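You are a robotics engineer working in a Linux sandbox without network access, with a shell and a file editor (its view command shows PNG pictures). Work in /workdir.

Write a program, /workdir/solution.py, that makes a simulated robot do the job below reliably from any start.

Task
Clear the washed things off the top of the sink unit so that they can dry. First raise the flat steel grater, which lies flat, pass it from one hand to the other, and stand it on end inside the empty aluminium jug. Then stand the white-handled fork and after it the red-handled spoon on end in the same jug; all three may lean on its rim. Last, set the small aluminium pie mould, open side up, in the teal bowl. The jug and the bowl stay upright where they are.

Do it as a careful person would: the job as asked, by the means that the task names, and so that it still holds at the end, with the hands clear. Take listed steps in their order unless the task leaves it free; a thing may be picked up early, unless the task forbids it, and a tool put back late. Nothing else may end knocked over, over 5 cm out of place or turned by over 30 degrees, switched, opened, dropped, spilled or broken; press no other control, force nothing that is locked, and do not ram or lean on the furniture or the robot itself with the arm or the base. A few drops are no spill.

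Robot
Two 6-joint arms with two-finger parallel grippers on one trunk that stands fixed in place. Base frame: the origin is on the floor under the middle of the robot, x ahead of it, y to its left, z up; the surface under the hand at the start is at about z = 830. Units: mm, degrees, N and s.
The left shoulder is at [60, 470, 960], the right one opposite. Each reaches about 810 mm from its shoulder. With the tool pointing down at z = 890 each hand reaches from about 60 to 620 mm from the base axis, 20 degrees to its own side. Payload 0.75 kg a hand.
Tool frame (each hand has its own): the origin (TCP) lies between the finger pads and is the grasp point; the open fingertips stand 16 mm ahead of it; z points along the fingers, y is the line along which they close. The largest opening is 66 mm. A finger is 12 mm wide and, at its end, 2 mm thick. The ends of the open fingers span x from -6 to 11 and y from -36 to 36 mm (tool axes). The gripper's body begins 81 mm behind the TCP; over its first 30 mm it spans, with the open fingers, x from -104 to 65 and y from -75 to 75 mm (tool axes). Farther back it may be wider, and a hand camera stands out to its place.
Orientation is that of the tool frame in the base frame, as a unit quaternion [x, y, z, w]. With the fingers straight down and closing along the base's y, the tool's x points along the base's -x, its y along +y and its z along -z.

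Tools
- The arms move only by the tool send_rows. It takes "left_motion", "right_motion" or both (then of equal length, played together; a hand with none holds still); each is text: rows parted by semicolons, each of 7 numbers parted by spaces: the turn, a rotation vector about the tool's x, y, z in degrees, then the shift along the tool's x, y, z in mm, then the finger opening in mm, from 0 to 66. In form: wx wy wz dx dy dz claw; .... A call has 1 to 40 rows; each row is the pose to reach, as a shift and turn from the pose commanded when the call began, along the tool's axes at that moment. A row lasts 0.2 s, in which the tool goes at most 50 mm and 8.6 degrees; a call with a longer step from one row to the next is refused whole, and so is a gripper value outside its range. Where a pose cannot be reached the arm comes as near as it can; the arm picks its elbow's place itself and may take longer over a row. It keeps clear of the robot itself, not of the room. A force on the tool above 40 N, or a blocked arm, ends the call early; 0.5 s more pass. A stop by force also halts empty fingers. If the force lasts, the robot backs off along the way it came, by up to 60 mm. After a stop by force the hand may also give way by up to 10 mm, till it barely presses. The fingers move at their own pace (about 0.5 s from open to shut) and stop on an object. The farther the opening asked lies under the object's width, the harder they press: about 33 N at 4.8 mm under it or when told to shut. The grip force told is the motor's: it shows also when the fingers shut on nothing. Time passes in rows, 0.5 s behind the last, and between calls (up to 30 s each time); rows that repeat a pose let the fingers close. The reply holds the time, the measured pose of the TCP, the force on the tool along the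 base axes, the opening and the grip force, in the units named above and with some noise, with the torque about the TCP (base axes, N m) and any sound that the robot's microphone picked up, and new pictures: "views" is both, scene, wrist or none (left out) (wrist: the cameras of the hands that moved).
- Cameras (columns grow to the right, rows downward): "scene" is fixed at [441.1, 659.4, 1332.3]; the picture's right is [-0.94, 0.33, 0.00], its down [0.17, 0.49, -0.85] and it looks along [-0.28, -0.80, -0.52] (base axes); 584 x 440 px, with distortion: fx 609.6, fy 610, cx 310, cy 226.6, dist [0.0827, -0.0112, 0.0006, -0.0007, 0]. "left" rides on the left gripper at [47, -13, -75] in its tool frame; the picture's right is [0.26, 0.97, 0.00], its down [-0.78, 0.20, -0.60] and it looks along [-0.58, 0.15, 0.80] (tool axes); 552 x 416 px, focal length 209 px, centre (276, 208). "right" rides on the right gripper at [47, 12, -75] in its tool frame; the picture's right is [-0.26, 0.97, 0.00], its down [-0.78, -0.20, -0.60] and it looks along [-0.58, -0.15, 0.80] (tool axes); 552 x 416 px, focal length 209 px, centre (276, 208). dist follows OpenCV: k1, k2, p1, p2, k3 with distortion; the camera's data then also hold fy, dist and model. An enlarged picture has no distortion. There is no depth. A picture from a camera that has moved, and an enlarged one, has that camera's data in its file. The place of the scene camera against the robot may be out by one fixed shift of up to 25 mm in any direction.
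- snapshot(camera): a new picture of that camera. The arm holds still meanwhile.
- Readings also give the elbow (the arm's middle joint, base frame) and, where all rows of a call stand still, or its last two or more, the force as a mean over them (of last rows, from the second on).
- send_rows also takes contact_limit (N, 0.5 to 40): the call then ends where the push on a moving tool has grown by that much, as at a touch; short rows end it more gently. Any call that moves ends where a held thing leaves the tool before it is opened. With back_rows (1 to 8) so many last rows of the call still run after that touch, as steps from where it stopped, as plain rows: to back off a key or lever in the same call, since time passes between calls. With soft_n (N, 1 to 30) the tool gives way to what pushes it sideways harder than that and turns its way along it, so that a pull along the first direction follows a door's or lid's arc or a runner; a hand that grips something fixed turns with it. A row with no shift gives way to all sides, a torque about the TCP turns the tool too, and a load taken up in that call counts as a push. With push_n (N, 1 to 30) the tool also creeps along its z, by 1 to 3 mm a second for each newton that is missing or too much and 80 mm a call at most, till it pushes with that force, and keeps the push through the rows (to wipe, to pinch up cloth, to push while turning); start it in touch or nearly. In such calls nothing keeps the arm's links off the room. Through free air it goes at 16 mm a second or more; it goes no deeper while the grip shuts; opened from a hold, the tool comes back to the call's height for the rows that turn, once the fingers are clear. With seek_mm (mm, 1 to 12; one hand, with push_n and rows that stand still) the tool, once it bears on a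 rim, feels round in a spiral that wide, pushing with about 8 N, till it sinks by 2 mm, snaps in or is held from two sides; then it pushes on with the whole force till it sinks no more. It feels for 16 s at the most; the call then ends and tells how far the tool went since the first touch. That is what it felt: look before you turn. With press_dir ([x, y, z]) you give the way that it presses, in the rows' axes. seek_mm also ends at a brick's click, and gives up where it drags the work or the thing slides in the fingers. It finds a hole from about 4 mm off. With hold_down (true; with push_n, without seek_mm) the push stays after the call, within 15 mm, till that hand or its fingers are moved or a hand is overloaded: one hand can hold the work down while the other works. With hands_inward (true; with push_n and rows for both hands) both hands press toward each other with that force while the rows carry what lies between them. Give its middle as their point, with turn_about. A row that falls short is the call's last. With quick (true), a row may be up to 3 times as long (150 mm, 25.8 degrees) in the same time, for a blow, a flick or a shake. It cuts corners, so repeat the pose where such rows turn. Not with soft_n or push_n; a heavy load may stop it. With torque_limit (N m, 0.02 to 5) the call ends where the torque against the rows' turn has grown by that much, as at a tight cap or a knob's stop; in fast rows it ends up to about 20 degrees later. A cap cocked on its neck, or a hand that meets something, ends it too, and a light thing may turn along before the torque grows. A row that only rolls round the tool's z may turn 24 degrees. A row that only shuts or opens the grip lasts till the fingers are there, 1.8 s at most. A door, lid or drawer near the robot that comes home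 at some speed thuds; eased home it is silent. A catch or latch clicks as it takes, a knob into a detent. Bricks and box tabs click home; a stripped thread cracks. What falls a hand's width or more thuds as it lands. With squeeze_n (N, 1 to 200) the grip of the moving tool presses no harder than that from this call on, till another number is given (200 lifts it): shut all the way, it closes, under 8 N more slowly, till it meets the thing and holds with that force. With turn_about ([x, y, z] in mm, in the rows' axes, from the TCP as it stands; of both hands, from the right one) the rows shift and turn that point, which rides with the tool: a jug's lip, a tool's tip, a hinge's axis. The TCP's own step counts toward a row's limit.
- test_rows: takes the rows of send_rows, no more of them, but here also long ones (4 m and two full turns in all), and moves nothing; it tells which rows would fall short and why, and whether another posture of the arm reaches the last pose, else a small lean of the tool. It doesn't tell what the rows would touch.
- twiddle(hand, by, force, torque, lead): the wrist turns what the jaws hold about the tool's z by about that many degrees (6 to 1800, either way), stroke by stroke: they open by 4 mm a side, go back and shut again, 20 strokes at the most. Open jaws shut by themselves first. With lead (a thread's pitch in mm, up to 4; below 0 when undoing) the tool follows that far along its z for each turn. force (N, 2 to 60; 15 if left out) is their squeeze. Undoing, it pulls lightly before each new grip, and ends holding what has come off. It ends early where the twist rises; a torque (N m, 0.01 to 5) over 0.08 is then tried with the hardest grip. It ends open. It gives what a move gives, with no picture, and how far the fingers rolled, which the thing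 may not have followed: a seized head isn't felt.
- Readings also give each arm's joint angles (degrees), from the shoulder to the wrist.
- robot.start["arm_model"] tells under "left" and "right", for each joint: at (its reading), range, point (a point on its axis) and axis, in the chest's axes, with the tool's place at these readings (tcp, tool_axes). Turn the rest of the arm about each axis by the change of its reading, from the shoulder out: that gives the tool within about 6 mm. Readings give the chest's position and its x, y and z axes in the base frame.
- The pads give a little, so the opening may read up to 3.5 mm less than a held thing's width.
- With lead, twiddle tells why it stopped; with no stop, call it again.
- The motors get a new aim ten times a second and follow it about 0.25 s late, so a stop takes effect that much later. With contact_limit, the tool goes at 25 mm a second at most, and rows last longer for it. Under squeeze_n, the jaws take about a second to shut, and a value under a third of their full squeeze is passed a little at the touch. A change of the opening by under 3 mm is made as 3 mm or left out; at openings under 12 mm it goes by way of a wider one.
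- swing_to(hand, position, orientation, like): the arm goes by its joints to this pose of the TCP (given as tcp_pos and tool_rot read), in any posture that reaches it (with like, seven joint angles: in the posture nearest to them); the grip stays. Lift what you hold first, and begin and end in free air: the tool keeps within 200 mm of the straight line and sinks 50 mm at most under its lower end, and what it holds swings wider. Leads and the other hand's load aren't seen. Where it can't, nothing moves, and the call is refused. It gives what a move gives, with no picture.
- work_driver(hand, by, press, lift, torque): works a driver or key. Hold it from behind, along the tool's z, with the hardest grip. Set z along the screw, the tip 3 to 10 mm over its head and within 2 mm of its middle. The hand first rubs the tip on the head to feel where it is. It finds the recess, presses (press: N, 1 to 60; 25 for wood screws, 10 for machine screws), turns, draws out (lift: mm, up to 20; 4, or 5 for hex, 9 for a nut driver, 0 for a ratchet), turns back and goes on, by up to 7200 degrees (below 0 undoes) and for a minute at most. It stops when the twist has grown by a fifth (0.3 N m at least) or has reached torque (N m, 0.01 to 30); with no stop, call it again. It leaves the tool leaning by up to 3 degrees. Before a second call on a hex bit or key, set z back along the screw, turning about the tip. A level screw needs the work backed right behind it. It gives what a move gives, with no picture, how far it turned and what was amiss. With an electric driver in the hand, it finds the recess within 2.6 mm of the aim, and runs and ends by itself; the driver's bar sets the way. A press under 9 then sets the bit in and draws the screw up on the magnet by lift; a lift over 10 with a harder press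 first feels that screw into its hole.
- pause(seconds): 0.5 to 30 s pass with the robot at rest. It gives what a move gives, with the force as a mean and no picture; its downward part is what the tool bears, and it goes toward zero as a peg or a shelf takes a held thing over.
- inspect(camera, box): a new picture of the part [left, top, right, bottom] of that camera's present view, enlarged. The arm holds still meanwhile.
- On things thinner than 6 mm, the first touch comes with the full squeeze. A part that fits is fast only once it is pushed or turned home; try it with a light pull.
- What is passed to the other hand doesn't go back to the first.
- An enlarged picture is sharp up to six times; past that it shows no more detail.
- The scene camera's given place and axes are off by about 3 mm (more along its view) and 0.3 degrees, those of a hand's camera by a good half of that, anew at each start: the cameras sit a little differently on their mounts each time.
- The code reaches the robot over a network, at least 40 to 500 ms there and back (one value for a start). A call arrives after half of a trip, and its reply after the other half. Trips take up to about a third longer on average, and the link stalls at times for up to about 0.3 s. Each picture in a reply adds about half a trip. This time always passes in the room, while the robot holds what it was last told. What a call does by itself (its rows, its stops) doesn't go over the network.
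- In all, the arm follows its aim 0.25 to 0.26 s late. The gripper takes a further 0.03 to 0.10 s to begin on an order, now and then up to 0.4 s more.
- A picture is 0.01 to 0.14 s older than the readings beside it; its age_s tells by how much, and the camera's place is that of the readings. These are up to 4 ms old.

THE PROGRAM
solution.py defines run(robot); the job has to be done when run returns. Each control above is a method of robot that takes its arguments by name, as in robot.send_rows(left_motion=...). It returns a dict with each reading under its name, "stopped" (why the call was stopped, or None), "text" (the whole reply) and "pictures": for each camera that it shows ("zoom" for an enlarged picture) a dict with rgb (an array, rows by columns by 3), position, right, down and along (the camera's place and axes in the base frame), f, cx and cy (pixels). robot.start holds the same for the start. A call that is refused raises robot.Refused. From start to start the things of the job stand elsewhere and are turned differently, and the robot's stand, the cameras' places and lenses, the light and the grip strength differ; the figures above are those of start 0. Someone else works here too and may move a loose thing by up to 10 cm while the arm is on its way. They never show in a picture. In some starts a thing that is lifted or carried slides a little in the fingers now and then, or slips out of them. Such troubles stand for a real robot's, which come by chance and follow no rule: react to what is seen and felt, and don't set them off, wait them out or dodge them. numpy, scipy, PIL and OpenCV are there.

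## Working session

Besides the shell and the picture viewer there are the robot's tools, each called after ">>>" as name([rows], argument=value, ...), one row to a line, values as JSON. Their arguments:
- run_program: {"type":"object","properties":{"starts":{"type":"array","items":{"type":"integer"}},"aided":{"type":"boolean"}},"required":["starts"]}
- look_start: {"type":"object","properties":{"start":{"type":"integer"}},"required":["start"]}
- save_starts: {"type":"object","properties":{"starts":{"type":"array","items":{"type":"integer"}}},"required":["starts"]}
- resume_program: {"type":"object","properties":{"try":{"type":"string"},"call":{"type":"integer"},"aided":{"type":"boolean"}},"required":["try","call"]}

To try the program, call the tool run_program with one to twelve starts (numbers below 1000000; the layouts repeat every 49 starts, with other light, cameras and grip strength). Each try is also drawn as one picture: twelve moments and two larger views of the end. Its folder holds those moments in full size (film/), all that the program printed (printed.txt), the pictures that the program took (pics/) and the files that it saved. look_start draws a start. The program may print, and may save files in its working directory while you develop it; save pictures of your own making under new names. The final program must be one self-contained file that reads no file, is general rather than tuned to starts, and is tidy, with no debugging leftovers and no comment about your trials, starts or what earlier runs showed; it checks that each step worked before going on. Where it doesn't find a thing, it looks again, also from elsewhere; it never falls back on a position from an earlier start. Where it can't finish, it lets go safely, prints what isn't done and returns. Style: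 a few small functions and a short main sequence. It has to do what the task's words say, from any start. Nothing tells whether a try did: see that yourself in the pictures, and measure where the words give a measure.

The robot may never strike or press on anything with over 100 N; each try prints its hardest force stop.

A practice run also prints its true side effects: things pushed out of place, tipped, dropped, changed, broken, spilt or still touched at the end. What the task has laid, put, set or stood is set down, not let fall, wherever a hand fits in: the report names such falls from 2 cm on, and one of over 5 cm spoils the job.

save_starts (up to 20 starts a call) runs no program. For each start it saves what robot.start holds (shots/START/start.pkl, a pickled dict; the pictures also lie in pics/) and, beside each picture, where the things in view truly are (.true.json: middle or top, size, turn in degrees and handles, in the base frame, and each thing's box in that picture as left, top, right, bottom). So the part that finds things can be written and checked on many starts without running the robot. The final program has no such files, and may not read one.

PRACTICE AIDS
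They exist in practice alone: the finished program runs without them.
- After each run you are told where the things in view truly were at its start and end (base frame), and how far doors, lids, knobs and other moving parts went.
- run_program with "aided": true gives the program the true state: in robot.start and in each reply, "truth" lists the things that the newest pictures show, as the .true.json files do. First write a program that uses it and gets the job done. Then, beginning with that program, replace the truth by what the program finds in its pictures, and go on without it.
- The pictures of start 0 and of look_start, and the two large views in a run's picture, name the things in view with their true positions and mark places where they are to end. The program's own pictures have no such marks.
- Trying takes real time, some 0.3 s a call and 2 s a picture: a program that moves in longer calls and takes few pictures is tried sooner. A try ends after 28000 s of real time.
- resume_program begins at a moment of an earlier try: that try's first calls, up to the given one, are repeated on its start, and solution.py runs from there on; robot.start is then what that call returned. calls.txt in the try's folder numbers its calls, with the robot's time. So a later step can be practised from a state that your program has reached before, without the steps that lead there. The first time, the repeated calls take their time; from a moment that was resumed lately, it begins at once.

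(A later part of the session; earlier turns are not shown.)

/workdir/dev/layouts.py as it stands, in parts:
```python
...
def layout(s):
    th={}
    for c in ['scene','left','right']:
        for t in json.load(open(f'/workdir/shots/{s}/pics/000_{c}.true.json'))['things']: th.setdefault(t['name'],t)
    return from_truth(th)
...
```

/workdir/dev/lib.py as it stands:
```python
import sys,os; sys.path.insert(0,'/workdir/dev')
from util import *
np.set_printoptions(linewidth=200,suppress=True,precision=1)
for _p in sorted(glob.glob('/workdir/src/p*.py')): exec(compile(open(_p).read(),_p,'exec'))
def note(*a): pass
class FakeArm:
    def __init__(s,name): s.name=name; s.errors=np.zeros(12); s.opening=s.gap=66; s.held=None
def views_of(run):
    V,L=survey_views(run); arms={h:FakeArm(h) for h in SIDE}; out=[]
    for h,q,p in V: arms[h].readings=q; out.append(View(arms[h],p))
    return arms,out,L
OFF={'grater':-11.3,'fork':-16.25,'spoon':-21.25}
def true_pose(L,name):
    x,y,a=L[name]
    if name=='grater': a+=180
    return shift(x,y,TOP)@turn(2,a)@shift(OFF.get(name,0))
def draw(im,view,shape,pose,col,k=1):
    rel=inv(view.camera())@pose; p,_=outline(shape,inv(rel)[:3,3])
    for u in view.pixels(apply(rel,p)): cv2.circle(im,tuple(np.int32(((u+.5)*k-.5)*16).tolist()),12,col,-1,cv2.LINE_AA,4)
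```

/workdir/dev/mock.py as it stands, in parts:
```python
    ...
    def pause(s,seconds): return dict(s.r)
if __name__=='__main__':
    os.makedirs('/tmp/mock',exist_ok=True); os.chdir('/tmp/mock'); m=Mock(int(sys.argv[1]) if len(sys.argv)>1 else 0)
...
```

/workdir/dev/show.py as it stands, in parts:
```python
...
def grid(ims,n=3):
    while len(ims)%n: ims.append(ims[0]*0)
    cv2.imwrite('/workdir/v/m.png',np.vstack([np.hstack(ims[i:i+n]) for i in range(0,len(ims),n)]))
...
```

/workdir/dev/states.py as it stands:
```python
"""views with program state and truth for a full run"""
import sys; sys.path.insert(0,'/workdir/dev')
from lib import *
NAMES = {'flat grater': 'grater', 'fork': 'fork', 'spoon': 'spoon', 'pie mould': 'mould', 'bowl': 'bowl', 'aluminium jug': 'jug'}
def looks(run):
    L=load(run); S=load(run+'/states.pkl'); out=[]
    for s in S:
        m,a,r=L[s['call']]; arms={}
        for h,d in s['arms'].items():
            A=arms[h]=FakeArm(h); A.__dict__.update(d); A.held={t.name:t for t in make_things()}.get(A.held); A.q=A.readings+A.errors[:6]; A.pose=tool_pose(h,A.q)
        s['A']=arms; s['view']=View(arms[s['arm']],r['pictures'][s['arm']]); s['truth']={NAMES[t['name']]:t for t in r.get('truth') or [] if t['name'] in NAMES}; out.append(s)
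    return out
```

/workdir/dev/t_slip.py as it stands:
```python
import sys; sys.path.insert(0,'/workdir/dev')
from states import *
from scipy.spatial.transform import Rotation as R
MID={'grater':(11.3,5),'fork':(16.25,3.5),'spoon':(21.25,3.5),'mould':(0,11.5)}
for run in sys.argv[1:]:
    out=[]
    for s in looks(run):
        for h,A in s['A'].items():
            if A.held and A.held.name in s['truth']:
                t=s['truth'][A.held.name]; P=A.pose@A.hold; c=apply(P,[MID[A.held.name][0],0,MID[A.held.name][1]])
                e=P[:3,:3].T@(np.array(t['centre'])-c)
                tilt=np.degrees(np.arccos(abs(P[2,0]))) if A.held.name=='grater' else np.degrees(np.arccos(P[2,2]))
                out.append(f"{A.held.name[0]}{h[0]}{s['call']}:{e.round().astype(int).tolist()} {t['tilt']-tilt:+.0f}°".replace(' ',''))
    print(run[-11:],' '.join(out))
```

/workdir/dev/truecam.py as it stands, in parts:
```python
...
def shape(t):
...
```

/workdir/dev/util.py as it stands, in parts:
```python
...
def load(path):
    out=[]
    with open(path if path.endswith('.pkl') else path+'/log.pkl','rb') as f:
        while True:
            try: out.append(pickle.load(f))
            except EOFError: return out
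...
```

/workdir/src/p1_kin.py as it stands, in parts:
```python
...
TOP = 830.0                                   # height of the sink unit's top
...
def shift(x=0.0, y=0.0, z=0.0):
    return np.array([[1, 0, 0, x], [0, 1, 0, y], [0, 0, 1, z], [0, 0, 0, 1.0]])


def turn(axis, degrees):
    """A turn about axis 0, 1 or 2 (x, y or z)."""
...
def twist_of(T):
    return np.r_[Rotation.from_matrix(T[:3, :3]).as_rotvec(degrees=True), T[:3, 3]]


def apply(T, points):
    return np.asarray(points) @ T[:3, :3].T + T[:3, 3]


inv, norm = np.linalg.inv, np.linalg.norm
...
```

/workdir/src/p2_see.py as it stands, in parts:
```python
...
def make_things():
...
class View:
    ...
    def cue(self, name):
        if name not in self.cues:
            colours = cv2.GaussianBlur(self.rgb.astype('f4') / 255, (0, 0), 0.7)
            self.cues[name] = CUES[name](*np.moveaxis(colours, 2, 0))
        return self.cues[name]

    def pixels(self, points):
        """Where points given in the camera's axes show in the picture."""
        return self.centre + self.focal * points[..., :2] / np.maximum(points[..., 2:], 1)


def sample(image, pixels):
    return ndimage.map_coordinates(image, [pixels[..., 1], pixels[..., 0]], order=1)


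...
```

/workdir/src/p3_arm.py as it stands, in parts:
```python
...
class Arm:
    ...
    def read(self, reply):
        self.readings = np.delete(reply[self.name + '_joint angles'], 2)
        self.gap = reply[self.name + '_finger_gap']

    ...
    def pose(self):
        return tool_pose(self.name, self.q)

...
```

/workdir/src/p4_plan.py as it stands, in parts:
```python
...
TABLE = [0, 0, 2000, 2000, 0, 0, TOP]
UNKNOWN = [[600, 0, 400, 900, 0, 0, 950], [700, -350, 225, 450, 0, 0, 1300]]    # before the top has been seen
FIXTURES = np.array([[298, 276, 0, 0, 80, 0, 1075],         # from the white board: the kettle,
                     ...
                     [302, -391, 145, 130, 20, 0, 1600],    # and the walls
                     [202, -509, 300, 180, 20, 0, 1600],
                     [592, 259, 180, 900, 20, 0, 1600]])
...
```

```bash
cd /workdir; python3 - <<'EOF'
p='src/p4_plan.py'; s=open(p).read()
s=s.replace("[202, -509, 300, 180, 20, 0, 1600],","[0, -509, 900, 180, 20, 0, 1600],")
s=s.replace("UNKNOWN = [[600, 0, 400, 900, 0, 0, 950], [700, -350, 225, 450, 0, 0, 1300]]    # before the top has been seen",
"UNKNOWN = [[600, 0, 400, 900, 0, 0, 950], [700, -350, 225, 450, 0, 0, 1300],     # before the top has been seen\n           [0, -765, 900, 200, 0, 0, 1600]]")
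open(p,'w').write(s)
EOF
cat > dev/surveys.py <<'EOF'
import sys; sys.path.insert(0,'/workdir/dev')
from states import *
from layouts import layout
def survey_set(run):
    """views (calibrated), estimated poses, true layout"""
    arms,V,L=views_of(run); V=V[:10]; n=int(run.split('start')[1]); L=dict(layout(n%49),**L) if n%49<39 else L
    if os.path.exists(run+'/states.pkl'):
        S=load(run+'/states.pkl')[10]; P=S['things']
        for h in arms: arms[h].errors=S['arms'][h]['errors']
    else:
        P=pickle.load(open(run+'/poses2.pkl','rb')); E=pickle.load(open(run+'/cal2.pkl','rb'))
        for h in arms: arms[h].errors=E[h]
    return V,P,L
RUNS=['runs/009_start%d'%n for n in (0,1,2,11)]+['runs/012_start%d'%n for n in (3,4,5,8)]+sorted(glob.glob('runs/013_*'))
EOF
cat dev/util.py | sed -n 1,29p; cat > /tmp/t1.py <<'EOF'
import sys; sys.path.insert(0,'/workdir/dev')
from surveys import *
def edges(view,sig=1.2,eps=0.02):
    key=('e',sig,eps)
    if key not in view.cues:
        dy,dx=np.gradient(view.cue('bright')); g=dx+1j*dy
        view.cues[key]=ndimage.gaussian_filter(g*g/(abs(g)**2+eps**2*4),sig)
    return view.cues[key]
def behind(jug,eye,P):
    way,off=P-eye,eye[:2]-jug[:2,3]
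    a,b=np.sum(way[...,:2]**2,-1)+1e-9,way[...,:2]@off
    root=np.sqrt(np.maximum(b*b-a*(off@off-50**2),0))
    return np.any([(root>0)&(0<t)&(t<1)&(eye[2]+t*way[...,2]<TOP+118) for t in ((-b-root)/a,(-b+root)/a)],0)
def likeness(views,shape,poses,jug,**k):
    total,count=0,8
    points,first,second=np.einsum('nij,skj->knsi',poses[:,:3,:3],shape); points=points+poses[:,None,:3,3]
    tangents=np.cross(first,second)
    for view in views:
        camera=view.camera(); rays=camera[:3,3]-points
        at,on=(view.pixels(apply(inv(camera),p)) for p in (points,points+tangents/20))
        weight=(np.sum(first*rays,-1)>0)*(np.sum(second*rays,-1)<=0)*sample(view.free,at)*~behind(jug,camera[:3,3],points)
        direction=np.exp(-2j*np.angle((on-at)@[1,1j]))
        total,count=total-np.sum(weight*(sample(edges(view,**k),at)*direction).real,1),count+weight.sum(1)
    return total/count
if __name__=='__main__':
  T={t.name:t for t in make_things()}
  for run in RUNS:
    V,P,L=survey_set(run); out=run[5:].ljust(12)
    for n in ('grater','fork','spoon'):
        tp=true_pose(L,n); p=P[n] if P[n][:3,0]@tp[:3,0]>0 else P[n]@turn(2,180)
        s=likeness(V,T[n].tail,np.array([p@turn(2,a)@shift(d) for a in (0,180) for d in (-3,0,3)]),P['jug']).reshape(2,3).max(1)
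        out+=f' {n[0]} {s[0]:.2f}/{s[1]:.2f}'+('!' if s[1]>s[0]-.05 else ' ')
    A=np.arange(0,360,4); c=shift(*P['jug'][:3,3])@turn(2,L['jug'][2])
    s=likeness(V,T['jug'].tail,np.array([c@turn(2,a) for a in A]),P['jug']); near=(A<14)|(A>346)
    print(out,f'jug {s[near].max():.2f}/{s[(A>25)&(A<335)].max():.2f} at {A[s.argmax()]} old {twist_of(inv(c)@P["jug"])[2]:.0f}',flush=True)
EOF
OMP_NUM_THREADS=1 timeout 500 python3 /tmp/t1.py
```

```text
import pickle,numpy as np,sys,json,glob
sys.path.insert(0,'/workdir/src')
def load(path):
    out=[]
    with open(path if path.endswith('.pkl') else path+'/log.pkl','rb') as f:
        while True:
            try: out.append(pickle.load(f))
            except EOFError: return out
def scatter(panels,path,n=3,S=380,lim=3.5):
    import cv2
    ims=[]
    for x,y,c in panels:
        im=np.full((S,S,3),255,np.uint8); P=lambda a,b:(int(S/2+a/lim*S/2),int(S/2-b/lim*S/2))
        for k in range(-int(lim),int(lim)+1): cv2.line(im,P(k,-lim),P(k,lim),(220,)*3); cv2.line(im,P(-lim,k),P(lim,k),(220,)*3)
        cv2.line(im,P(-lim,-lim),P(lim,lim),(0,0,0)); col=cv2.applyColorMap(np.uint8(255*(c-c.min())/np.ptp(c))[:,None],cv2.COLORMAP_JET)[:,0]
        for a,b,k in zip(x,y,col): cv2.circle(im,P(a,b),2,k.tolist(),-1)
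        cv2.rectangle(im,(0,0),(S-1,S-1),(0,0,0)); ims.append(im)
    while len(ims)%n: ims.append(ims[0]*0)
    cv2.imwrite(path,np.vstack([np.hstack(ims[i:i+n]) for i in range(0,len(ims),n)]))
def survey_views(run):
    """[(hand, readings, picture)], truth layout"""
    from layouts import from_truth
    L=load(run); q={}; V=[]; th={}
    for m,a,r in L:
        for h in ('left','right'):
            if h+'_joint angles' in r: q[h]=np.delete(r[h+'_joint angles'],2)
        for t in r.get('truth') or []: th.setdefault(t['name'],t)
        if m=='snapshot': V.append((a['camera'],q[a['camera']],r['pictures'][a['camera']]))
    return V,from_truth(th)
009_start0   g 0.36/0.10  f 0.28/-0.01  s 0.38/0.01  jug 0.11/0.03 at 0 old 2
009_start1   g 0.39/0.08  f 0.26/0.01  s 0.49/0.11  jug 0.07/0.05 at 356 old -2
009_start2   g 0.34/0.13  f 0.23/-0.09  s 0.42/0.00  jug 0.08/0.05 at 352 old 1Traceback (most recent call last):
  File "/tmp/t1.py", line 28, in <module>
    V,P,L=survey_set(run); out=run[5:].ljust(12)
          ~~~~~~~~~~^^^^^
  File "/workdir/dev/surveys.py", line 11, in survey_set
    P=pickle.load(open(run+'/poses2.pkl','rb')); E=pickle.load(open(run+'/cal2.pkl','rb'))
                  ~~~~^^^^^^^^^^^^^^^^^^^^^^^^
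FileNotFoundError: [Errno 2] No such file or directory: 'runs/009_start11/poses2.pkl'
```

```bash
cd /workdir; sed -i 's/for n in (0,1,2,11)/for n in (0,1,2)/' dev/surveys.py; OMP_NUM_THREADS=1 timeout 500 python3 /tmp/t1.py | tail -12; cat > /tmp/t2.py <<'EOF'
import sys; sys.path.insert(0,'/workdir/dev')
from surveys import *
from show import grid
T={t.name:t for t in make_things()}; ims=[]
for run in ['runs/013_start7','runs/009_start2','runs/013_start12']:
    V,P,L=survey_set(run); c=shift(*P['jug'][:3,3])@turn(2,L['jug'][2])
    for v in V:
        k=2.4; im=cv2.resize(np.uint8(255*(v.rgb[...,::-1]/255)**.6),None,fx=k,fy=k,interpolation=cv2.INTER_CUBIC); draw(im,v,T['jug'].tail,c,(0,255,0),k)
        u=np.int32(v.pixels(apply(inv(v.camera())@c,[45,0,80]))*k); im=cv2.copyMakeBorder(im,400,400,400,400,0); u=np.clip(u+400,95,np.array(im.shape[1::-1])-95)
        ims.append(im[u[1]-95:u[1]+95,u[0]-95:u[0]+95])
grid(ims,10)
EOF
python3 /tmp/t2.py
```

```text
012_start3   g 0.38/0.07  f 0.32/-0.03  s 0.41/-0.00  jug 0.07/0.06 at 0 old -1
012_start4   g 0.34/0.10  f 0.27/-0.05  s 0.34/-0.01  jug 0.10/0.05 at 0 old -1
012_start5   g 0.37/0.07  f 0.23/0.07  s 0.42/0.04  jug 0.14/0.05 at 0 old -0
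012_start8   g 0.36/0.14  f 0.30/-0.01  s 0.49/0.05  jug 0.13/0.03 at 0 old 1
013_start10  g 0.36/0.12  f 0.26/-0.01  s 0.44/0.09  jug 0.11/0.03 at 4 old -1
013_start12  g 0.38/0.12  f 0.39/0.02  s 0.47/-0.09  jug 0.11/0.04 at 0 old -2
013_start13  g 0.37/0.06  f 0.28/-0.02  s 0.35/-0.00  jug 0.14/0.04 at 0 old -2
013_start14  g 0.36/0.08  f 0.24/0.04  s 0.41/0.01  jug 0.12/0.02 at 0 old 1
013_start16  g 0.34/0.08  f 0.34/0.01  s 0.34/0.00  jug 0.08/0.03 at 0 old 3
013_start6   g 0.38/0.13  f 0.25/0.02  s 0.50/0.05  jug 0.13/0.03 at 0 old 0
013_start7   g 0.37/0.12  f 0.23/-0.01  s 0.38/-0.02  jug 0.07/0.04 at 12 old -107
013_start9   g 0.37/0.06  f 0.34/0.08  s 0.41/0.19  jug 0.06/0.04 at 0 old 2
```

View /workdir/v/m.png

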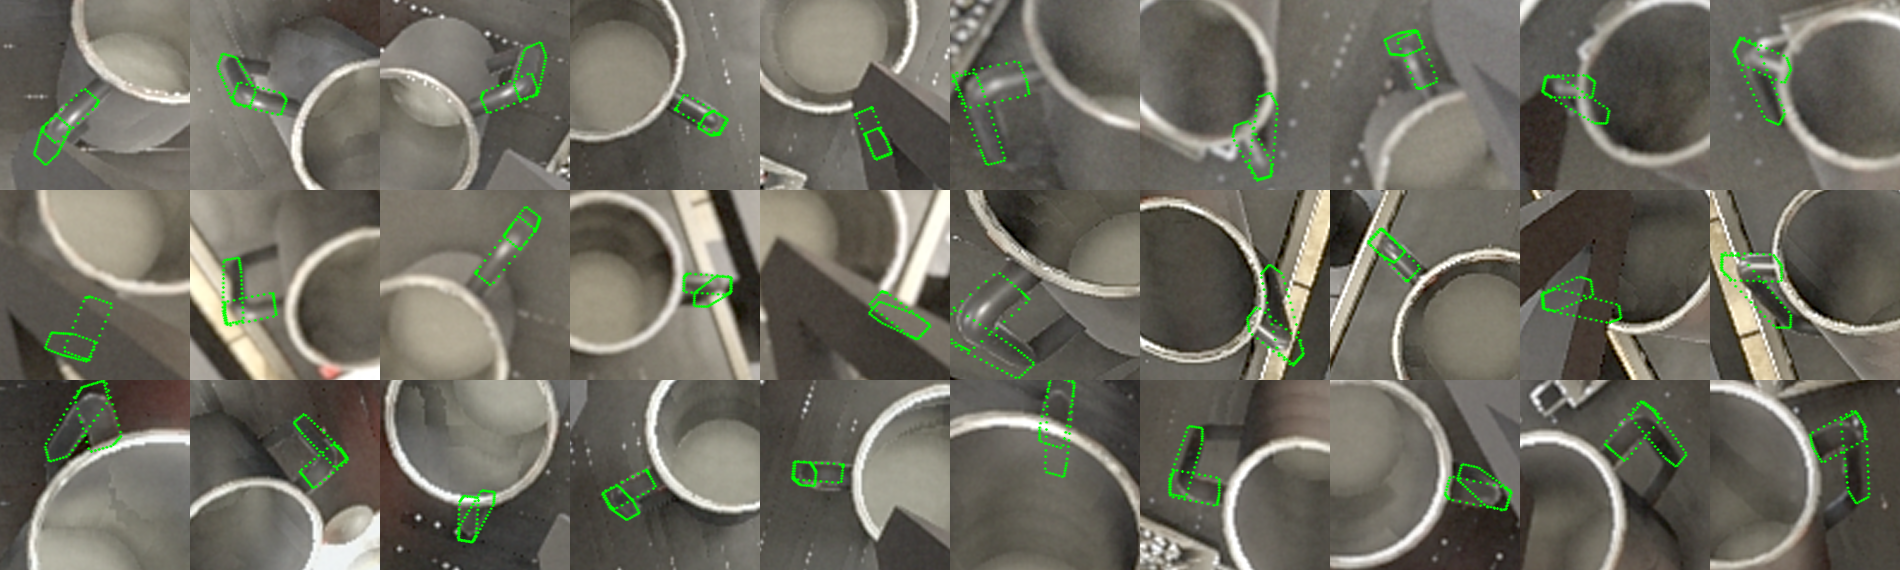

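```bash
cd /workdir; cat > /tmp/t3.py <<'EOF'
import sys; sys.path.insert(0,'/tmp')
from t1 import *
def rod(a,b,w=9):
    a,b=np.array(a,float),np.array(b,float); d=(b-a)/norm(b-a); u=np.cross(d,Y); F=[Y,u,-Y,-u]
    return np.array([[p+(f+g)*w/2*.85,f,g] for p in np.linspace(a,b,int(norm(b-a)/3)) for i,f in enumerate(F) for g in (F[i-1],F[(i+1)%4])])
D=[survey_set(r) for r in RUNS]; A=np.arange(0,360,4); near=(A<14)|(A>346)
def test(name,sh,**k):
    R=[]
    for V,P,L in D:
        c=shift(*P['jug'][:3,3])@turn(2,L['jug'][2]); s=likeness(V,sh,np.array([c@turn(2,a) for a in A]),P['jug'],**k); R.append([s[near].max(),s[(A>25)&(A<335)].max()])
    R=np.array(R); d=R[:,0]-R[:,1]; print(name,k,'mean %.3f/%.3f margin min %.3f mean %.3f'%(*R.mean(0),d.min(),d.mean()),flush=True)
for z in (92,97,102): test('top%d'%z,rod([53,0,z],[73,0,z]))
for z in (28,34,40): test('low%d'%z,rod([50,0,z],[68,0,z]))
for x0,x1 in ((70,70),(74,74),(78,78),(72,78)): test('vert%d,%d'%(x0,x1),rod([x0,0,42],[x1,0,92]))
EOF
OMP_NUM_THREADS=1 timeout 550 python3 /tmp/t3.py
```

```text
top92 {} mean 0.225/0.051 margin min -0.015 mean 0.174
top97 {} mean 0.280/0.051 margin min 0.064 mean 0.229
top102 {} mean 0.293/0.048 margin min 0.061 mean 0.245
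low28 {} mean 0.270/0.014 margin min 0.071 mean 0.256
low34 {} mean 0.301/0.002 margin min 0.108 mean 0.299
low40 {} mean 0.242/0.009 margin min 0.084 mean 0.233
vert70,70 {} mean 0.200/0.102 margin min -0.081 mean 0.098
vert74,74 {} mean 0.339/0.088 margin min 0.102 mean 0.251
vert78,78 {} mean 0.286/0.076 margin min 0.108 mean 0.210
vert72,78 {} mean 0.306/0.081 margin min 0.116 mean 0.224
```

```bash
cd /workdir; python3 dev/t_slip.py runs/012_start{3,4,5,6,7,8,9,10} 2>&1 | sed 's/ f[lr].*//' ; grep "true grater" runs/012_start6/log.txt | tail -4 | cut -c1-130; python3 - <<'EOF'
import sys; sys.path.insert(0,'/workdir/dev')
from lib import *
L=load('runs/013_start6')
for i in range(57,70):
    m,a,r=L[i]; t=[t for t in r.get('truth') or [] if t['name']=='flat grater']
    print(i,m,r.get('right_tcp_pos'),r.get('right_ft_force'),r.get('right_finger_gap'),[(x['centre'],x['tilt']) for x in t])
EOF
```

```text
/012_start3 gl37:[2,4,-5]-1° gl40:[-2,0,-8]-1° gl42:[-4,-1,-8]-1° gr49:[-4,-3,-8]-1° gr56:[-5,2,-7]+0° gr57:[-5,2,-7]+0° gr60:[-5,2,-8]+1°
/012_start4 gl38:[3,1,-4]+0° gl41:[-3,-3,-3]+0° gl44:[-4,-3,-3]+0° gr51:[-3,-5,-4]+0° gr56:[-2,-1,-8]+0° gr57:[-2,-1,-8]+0° gr60:[-3,-1,-6]+0°
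/012_start5 gl37:[5,-3,-1]-0° gl40:[-1,-5,1]-0° gl42:[-1,-6,1]-0° gr49:[1,-4,2]-0° gr57:[-1,-2,-3]+0° gr58:[-1,-2,-3]+0° gr61:[0,-5,-3]+0°
/012_start6 gl46:[7,6,-2]+0° gl49:[1,-5,-10]+7° gl51:[2,-5,-9]+7° gr58:[3,-7,-8]+6° gr65:[1,4,-13]-4° gr66:[1,4,-13]-4° gr69:[2,4,-14]-3°
/012_start7 gl38:[3,9,-1]+0° gl41:[2,-2,-9]+0° gl43:[0,-2,-8]+0° gr50:[-1,-3,-7]+0° gr57:[-2,6,-6]-1° gr58:[-2,6,-6]-1° gr61:[-2,6,-7]-1°
/012_start8 gl37:[-2,-1,0]+1° gl40:[-3,0,1]-1° gl43:[-4,-1,0]+0° gr50:[-3,0,1]+1° gr55:[-2,-3,1]-0° gr56:[-2,-3,1]-0° gr59:[-4,-1,0]+0°
/012_start9 gl36:[-2,-1,-2]-0° gl39:[-10,-7,0]-1° gl41:[-9,-7,1]-1° gr48:[-10,-7,0]-1° gr55:[-11,-2,-9]-0° gr56:[-11,-2,-9]-0° gr59:[-11,-3,-11]+1°
012_start10 gl37:[-5,5,0]+0° gl40:[0,5,-6]+2° gl42:[0,4,-5]+2° gr49:[-1,5,-4]+2° gr56:[-1,4,3]-2° gr57:[0,4,2]-2° gr60:[-1,4,1]-2°
[58 t193]   true grater age 0 [322.0, 72.0, 1017.0] yaw -1.0 tilt 7 z [935.0, 1099.0] est-true [5.3, 6.1, -3.8]
[65 t234]   true grater age 0 [372.0, -23.0, 1066.0] yaw -91.0 tilt 2 z [984.0, 1149.0] est-true [11.4, 4.2, -2.6]
[69 t242]   true grater age 0 [373.0, -24.0, 919.0] yaw -89.0 tilt 3 z [836.0, 1001.0] est-true [12.3, 4.3, -4.0]
[74 t250]   true grater age 0 [342.0, -26.0, 911.0] yaw -90.0 tilt 25 z [834.0, 987.0] est-true [43.3, 6.3, 4.0]
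57 snapshot None None None [([366.0, -22.0, 1061.0], 10)]
58 send_rows [398.1, -30.0, 995.5] [-0.4, 3.6, 6.4] 45.0 [([383.0, -30.0, 941.0], 5)]
59 send_rows [396.1, -25.7, 983.2] [0.6, 0.3, 3.9] 45.0 [([381.0, -25.0, 928.0], 5)]
60 send_rows [395.9, -23.1, 980.6] [1.8, 3.6, 5.1] 45.0 [([381.0, -22.0, 926.0], 5)]
61 send_rows [396.0, -24.6, 972.9] [2.1, 4.5, 6.4] 45.0 [([381.0, -25.0, 917.0], 4)]
62 send_rows [396.1, -24.3, 971.5] [-3.9, -14.8, 5.4] 45.0 [([381.0, -24.0, 916.0], 4)]
63 send_rows [395.6, -23.8, 971.3] [-1.4, -5.2, -4.6] 45.0 [([381.0, -24.0, 916.0], 4)]
64 snapshot None None None [([381.0, -24.0, 916.0], 4)]
65 send_rows [395.1, -23.5, 971.8] [-0.2, -4.9, -2.6] 60.0 [([346.0, -24.0, 913.0], 20)]
66 send_rows [343.1, -23.4, 994.4] [5.4, 18.2, -3.6] 60.0 [([342.0, -24.0, 911.0], 23)]
67 send_rows [342.8, -24.2, 994.8] [4.9, 16.6, -3.9] 65.9 [([342.0, -24.0, 911.0], 23)]
68 send_rows [341.9, -23.8, 1033.2] [0.8, -1.6, -9.0] 65.9 [([342.0, -24.0, 911.0], 23)]
69 send_rows [278.6, -401.1, 1107.2] [10.9, 4.4, 6.1] 65.9 [([342.0, -24.0, 911.0], 23)]
```

```bash
cd /workdir; cat > /tmp/t4.py <<'EOF'
import sys; sys.path.insert(0,'/tmp')
from t1 import *
def field(view,cue,power,sig=1.0):
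    key=(cue,power,sig)
    if key not in view.cues:
        dy,dx=np.gradient(view.cue(cue)); g=(dx+1j*dy)/np.sqrt(dx*dx+dy*dy+0.0016)
        view.cues[key]=ndimage.gaussian_filter(g**power,sig)
    return view.cues[key]
def like(views,shape,poses,jug,cue,power):
    total,count=0,8
    points,first,second=np.einsum('nij,skj->knsi',poses[:,:3,:3],shape); points=points+poses[:,None,:3,3]
    tangents=np.cross(first,second)
    for view in views:
        camera=view.camera(); rays=camera[:3,3]-points
        at,on=(view.pixels(apply(inv(camera),p)) for p in (points,points+tangents/20))
        weight=(np.sum(first*rays,-1)>0)*(np.sum(second*rays,-1)<=0)*sample(view.free,at)*~behind(jug,camera[:3,3],points)
        direction=np.exp(-1j*power*(np.angle((on-at)@[1,1j])-np.pi/2))
        total,count=total+np.sum(weight*(sample(field(view,cue,power),at)*direction).real,1),count+weight.sum(1)
    return total/count
if __name__=='__main__':
  for run in sorted(glob.glob('runs/013_*'))+['runs/012_start6']:
    out=run[5:]
    for s in looks(run):
        v=s['view']; H=[a for a in s['A'].values() if a.held and a.name!=s['arm']]
        if not H or H[0].held.name=='mould': continue
        A=H[0]; th=A.held; P=A.pose@A.hold; jug=s['things']['jug']
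        if norm((P-jug)[:2,3])>50 or P[2,3]<1000 or th.name not in s['truth'] or norm(v.camera()[:3,3]-P[:3,3])>380: continue
        angs=np.arange(-24,25,2); C=v.camera(); sh=[C[:3,:2]@[a,b] for a in range(-9,10,3) for b in range(-9,10,3)]
        poses=np.array([shift(*d)@A.pose@turn(1,a)@A.hold for a in angs for d in sh])
        long=th.body[abs(np.cross(th.body[:,1],th.body[:,2])[:,0])>.5]
        sc=like([v],long,poses,jug,th.cue,2 if th.name=='grater' else 1).reshape(len(angs),-1).max(1)
        a=angs[np.argmax(sc-abs(angs)*.004)]; t=s['truth'][th.name]
        tilt=lambda P:np.degrees(np.arccos(abs(P[2,0]))) if th.name=='grater' else np.degrees(np.arccos(P[2,2]))
        out+=f" |{th.name[0]}{s['call']} y{abs(C[:3,2]@A.pose[:3,1]):.1f} a{a} {sc.max():.2f}/{sc[12]:.2f} e{t['tilt']-tilt(P):+.0f}>{t['tilt']-tilt(A.pose@turn(1,a)@A.hold):+.0f}"
    print(out,flush=True)
EOF
OMP_NUM_THREADS=1 timeout 550 python3 /tmp/t4.py
```

```text
013_start10 |g55 y0.3 a2 0.32/0.31 e-2>+0 |f86 y0.7 a0 0.38/0.38 e+0>+0 |s117 y0.8 a0 0.55/0.55 e-0>-0
013_start12 |g55 y0.2 a-14 0.40/0.32 e-1>-15 |f85 y0.7 a-2 0.45/0.36 e+1>+3 |s120 y0.6 a0 0.63/0.63 e+1>+1
013_start13 |g57 y0.9 a0 0.34/0.34 e-0>-0 |f88 y0.3 a-2 0.36/0.34 e+0>-2 |s118 y0.7 a0 0.63/0.63 e-0>-0
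013_start14 |g54 y0.7 a2 0.29/0.25 e-2>+0 |f84 y0.9 a0 0.55/0.55 e-0>-0 |s134 y0.7 a0 0.59/0.59 e-1>-1
013_start16 |g56 y0.5 a0 0.38/0.38 e-0>-0 |f85 y0.9 a0 0.43/0.43 e-0>-0 |s115 y0.8 a0 0.42/0.42 e-0>-0
013_start6 |g57 y0.8 a0 0.51/0.51 e-0>-0 |f89 y0.9 a0 0.44/0.44 e+0>+0 |s135 y0.7 a-4 0.63/0.49 e+4>-0 |s140 y0.7 a-14 0.64/0.16 e+14>-0 |s143 y0.3 a-12 0.71/0.31 e+14>+2 |s144 y0.3 a-12 0.72/0.31 e+14>+2 |s149 y0.3 a-14 0.70/0.27 e+15>+1 |s152 y0.3 a-14 0.72/0.37 e+15>+1 |s156 y0.6 a-14 0.71/0.35 e+15>+1
013_start7 |g58 y0.2 a0 0.37/0.37 e-0>-0 |f88 y0.9 a0 0.39/0.39 e-0>-0 |s117 y0.7 a0 0.51/0.51 e-0>-0
013_start9 |g55 y0.8 a0 0.47/0.47 e+0>+0 |f87 y1.0 a4 0.28/0.19 e+1>-3 |s118 y0.2 a0 0.73/0.73 e+0>+0
012_start6 |g65 y0.7 a6 0.29/0.17 e-4>+1 |f91 y1.0 a-4 0.55/0.37 e+2>-2
```

```bash
cd /workdir; ls; ls dev src; wc -l src/*.py; cat dev/build.sh
```

```text
__pycache__
dev
mont.py
pics
runs
shots
solution.py
src
src_v1
src_v2
src_v3
start0
tools_list.py
v
dev:
base.py
build.sh
calls.py
design.py
e1.py
e2.py
e3.py
e4.py
exp.sh
fitm.py
fric.py
fric2.py
kin.py
layouts.py
lib.py
meas.py
mk.sh
mock.py
mock2.py
rec.py
sfm.py
show.py
states.py
surveys.py
t_map.py
t_mould.py
t_plan.py
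t_rel.py
t_slip.py
t_survey.py
t_why.py
truecal.py
truecam.py
util.py
watchdog.py

src:
p1_kin.py
p2_see.py
p3_arm.py
p4_plan.py
p5_task.py
   95 src/p1_kin.py
  246 src/p2_see.py
  106 src/p3_arm.py
  249 src/p4_plan.py
  281 src/p5_task.py
  977 total
#!/bin/bash
cd /workdir
if [ "$1" = final ]; then cat src/p*.py | grep -v '#dev$' > solution.py
else (cat src/p*.py $1; sed "s/WATCHDOG/${2:-3000}/" dev/rec.py) > solution.py; fi
python3 -m py_compile solution.py && wc -l solution.py
```

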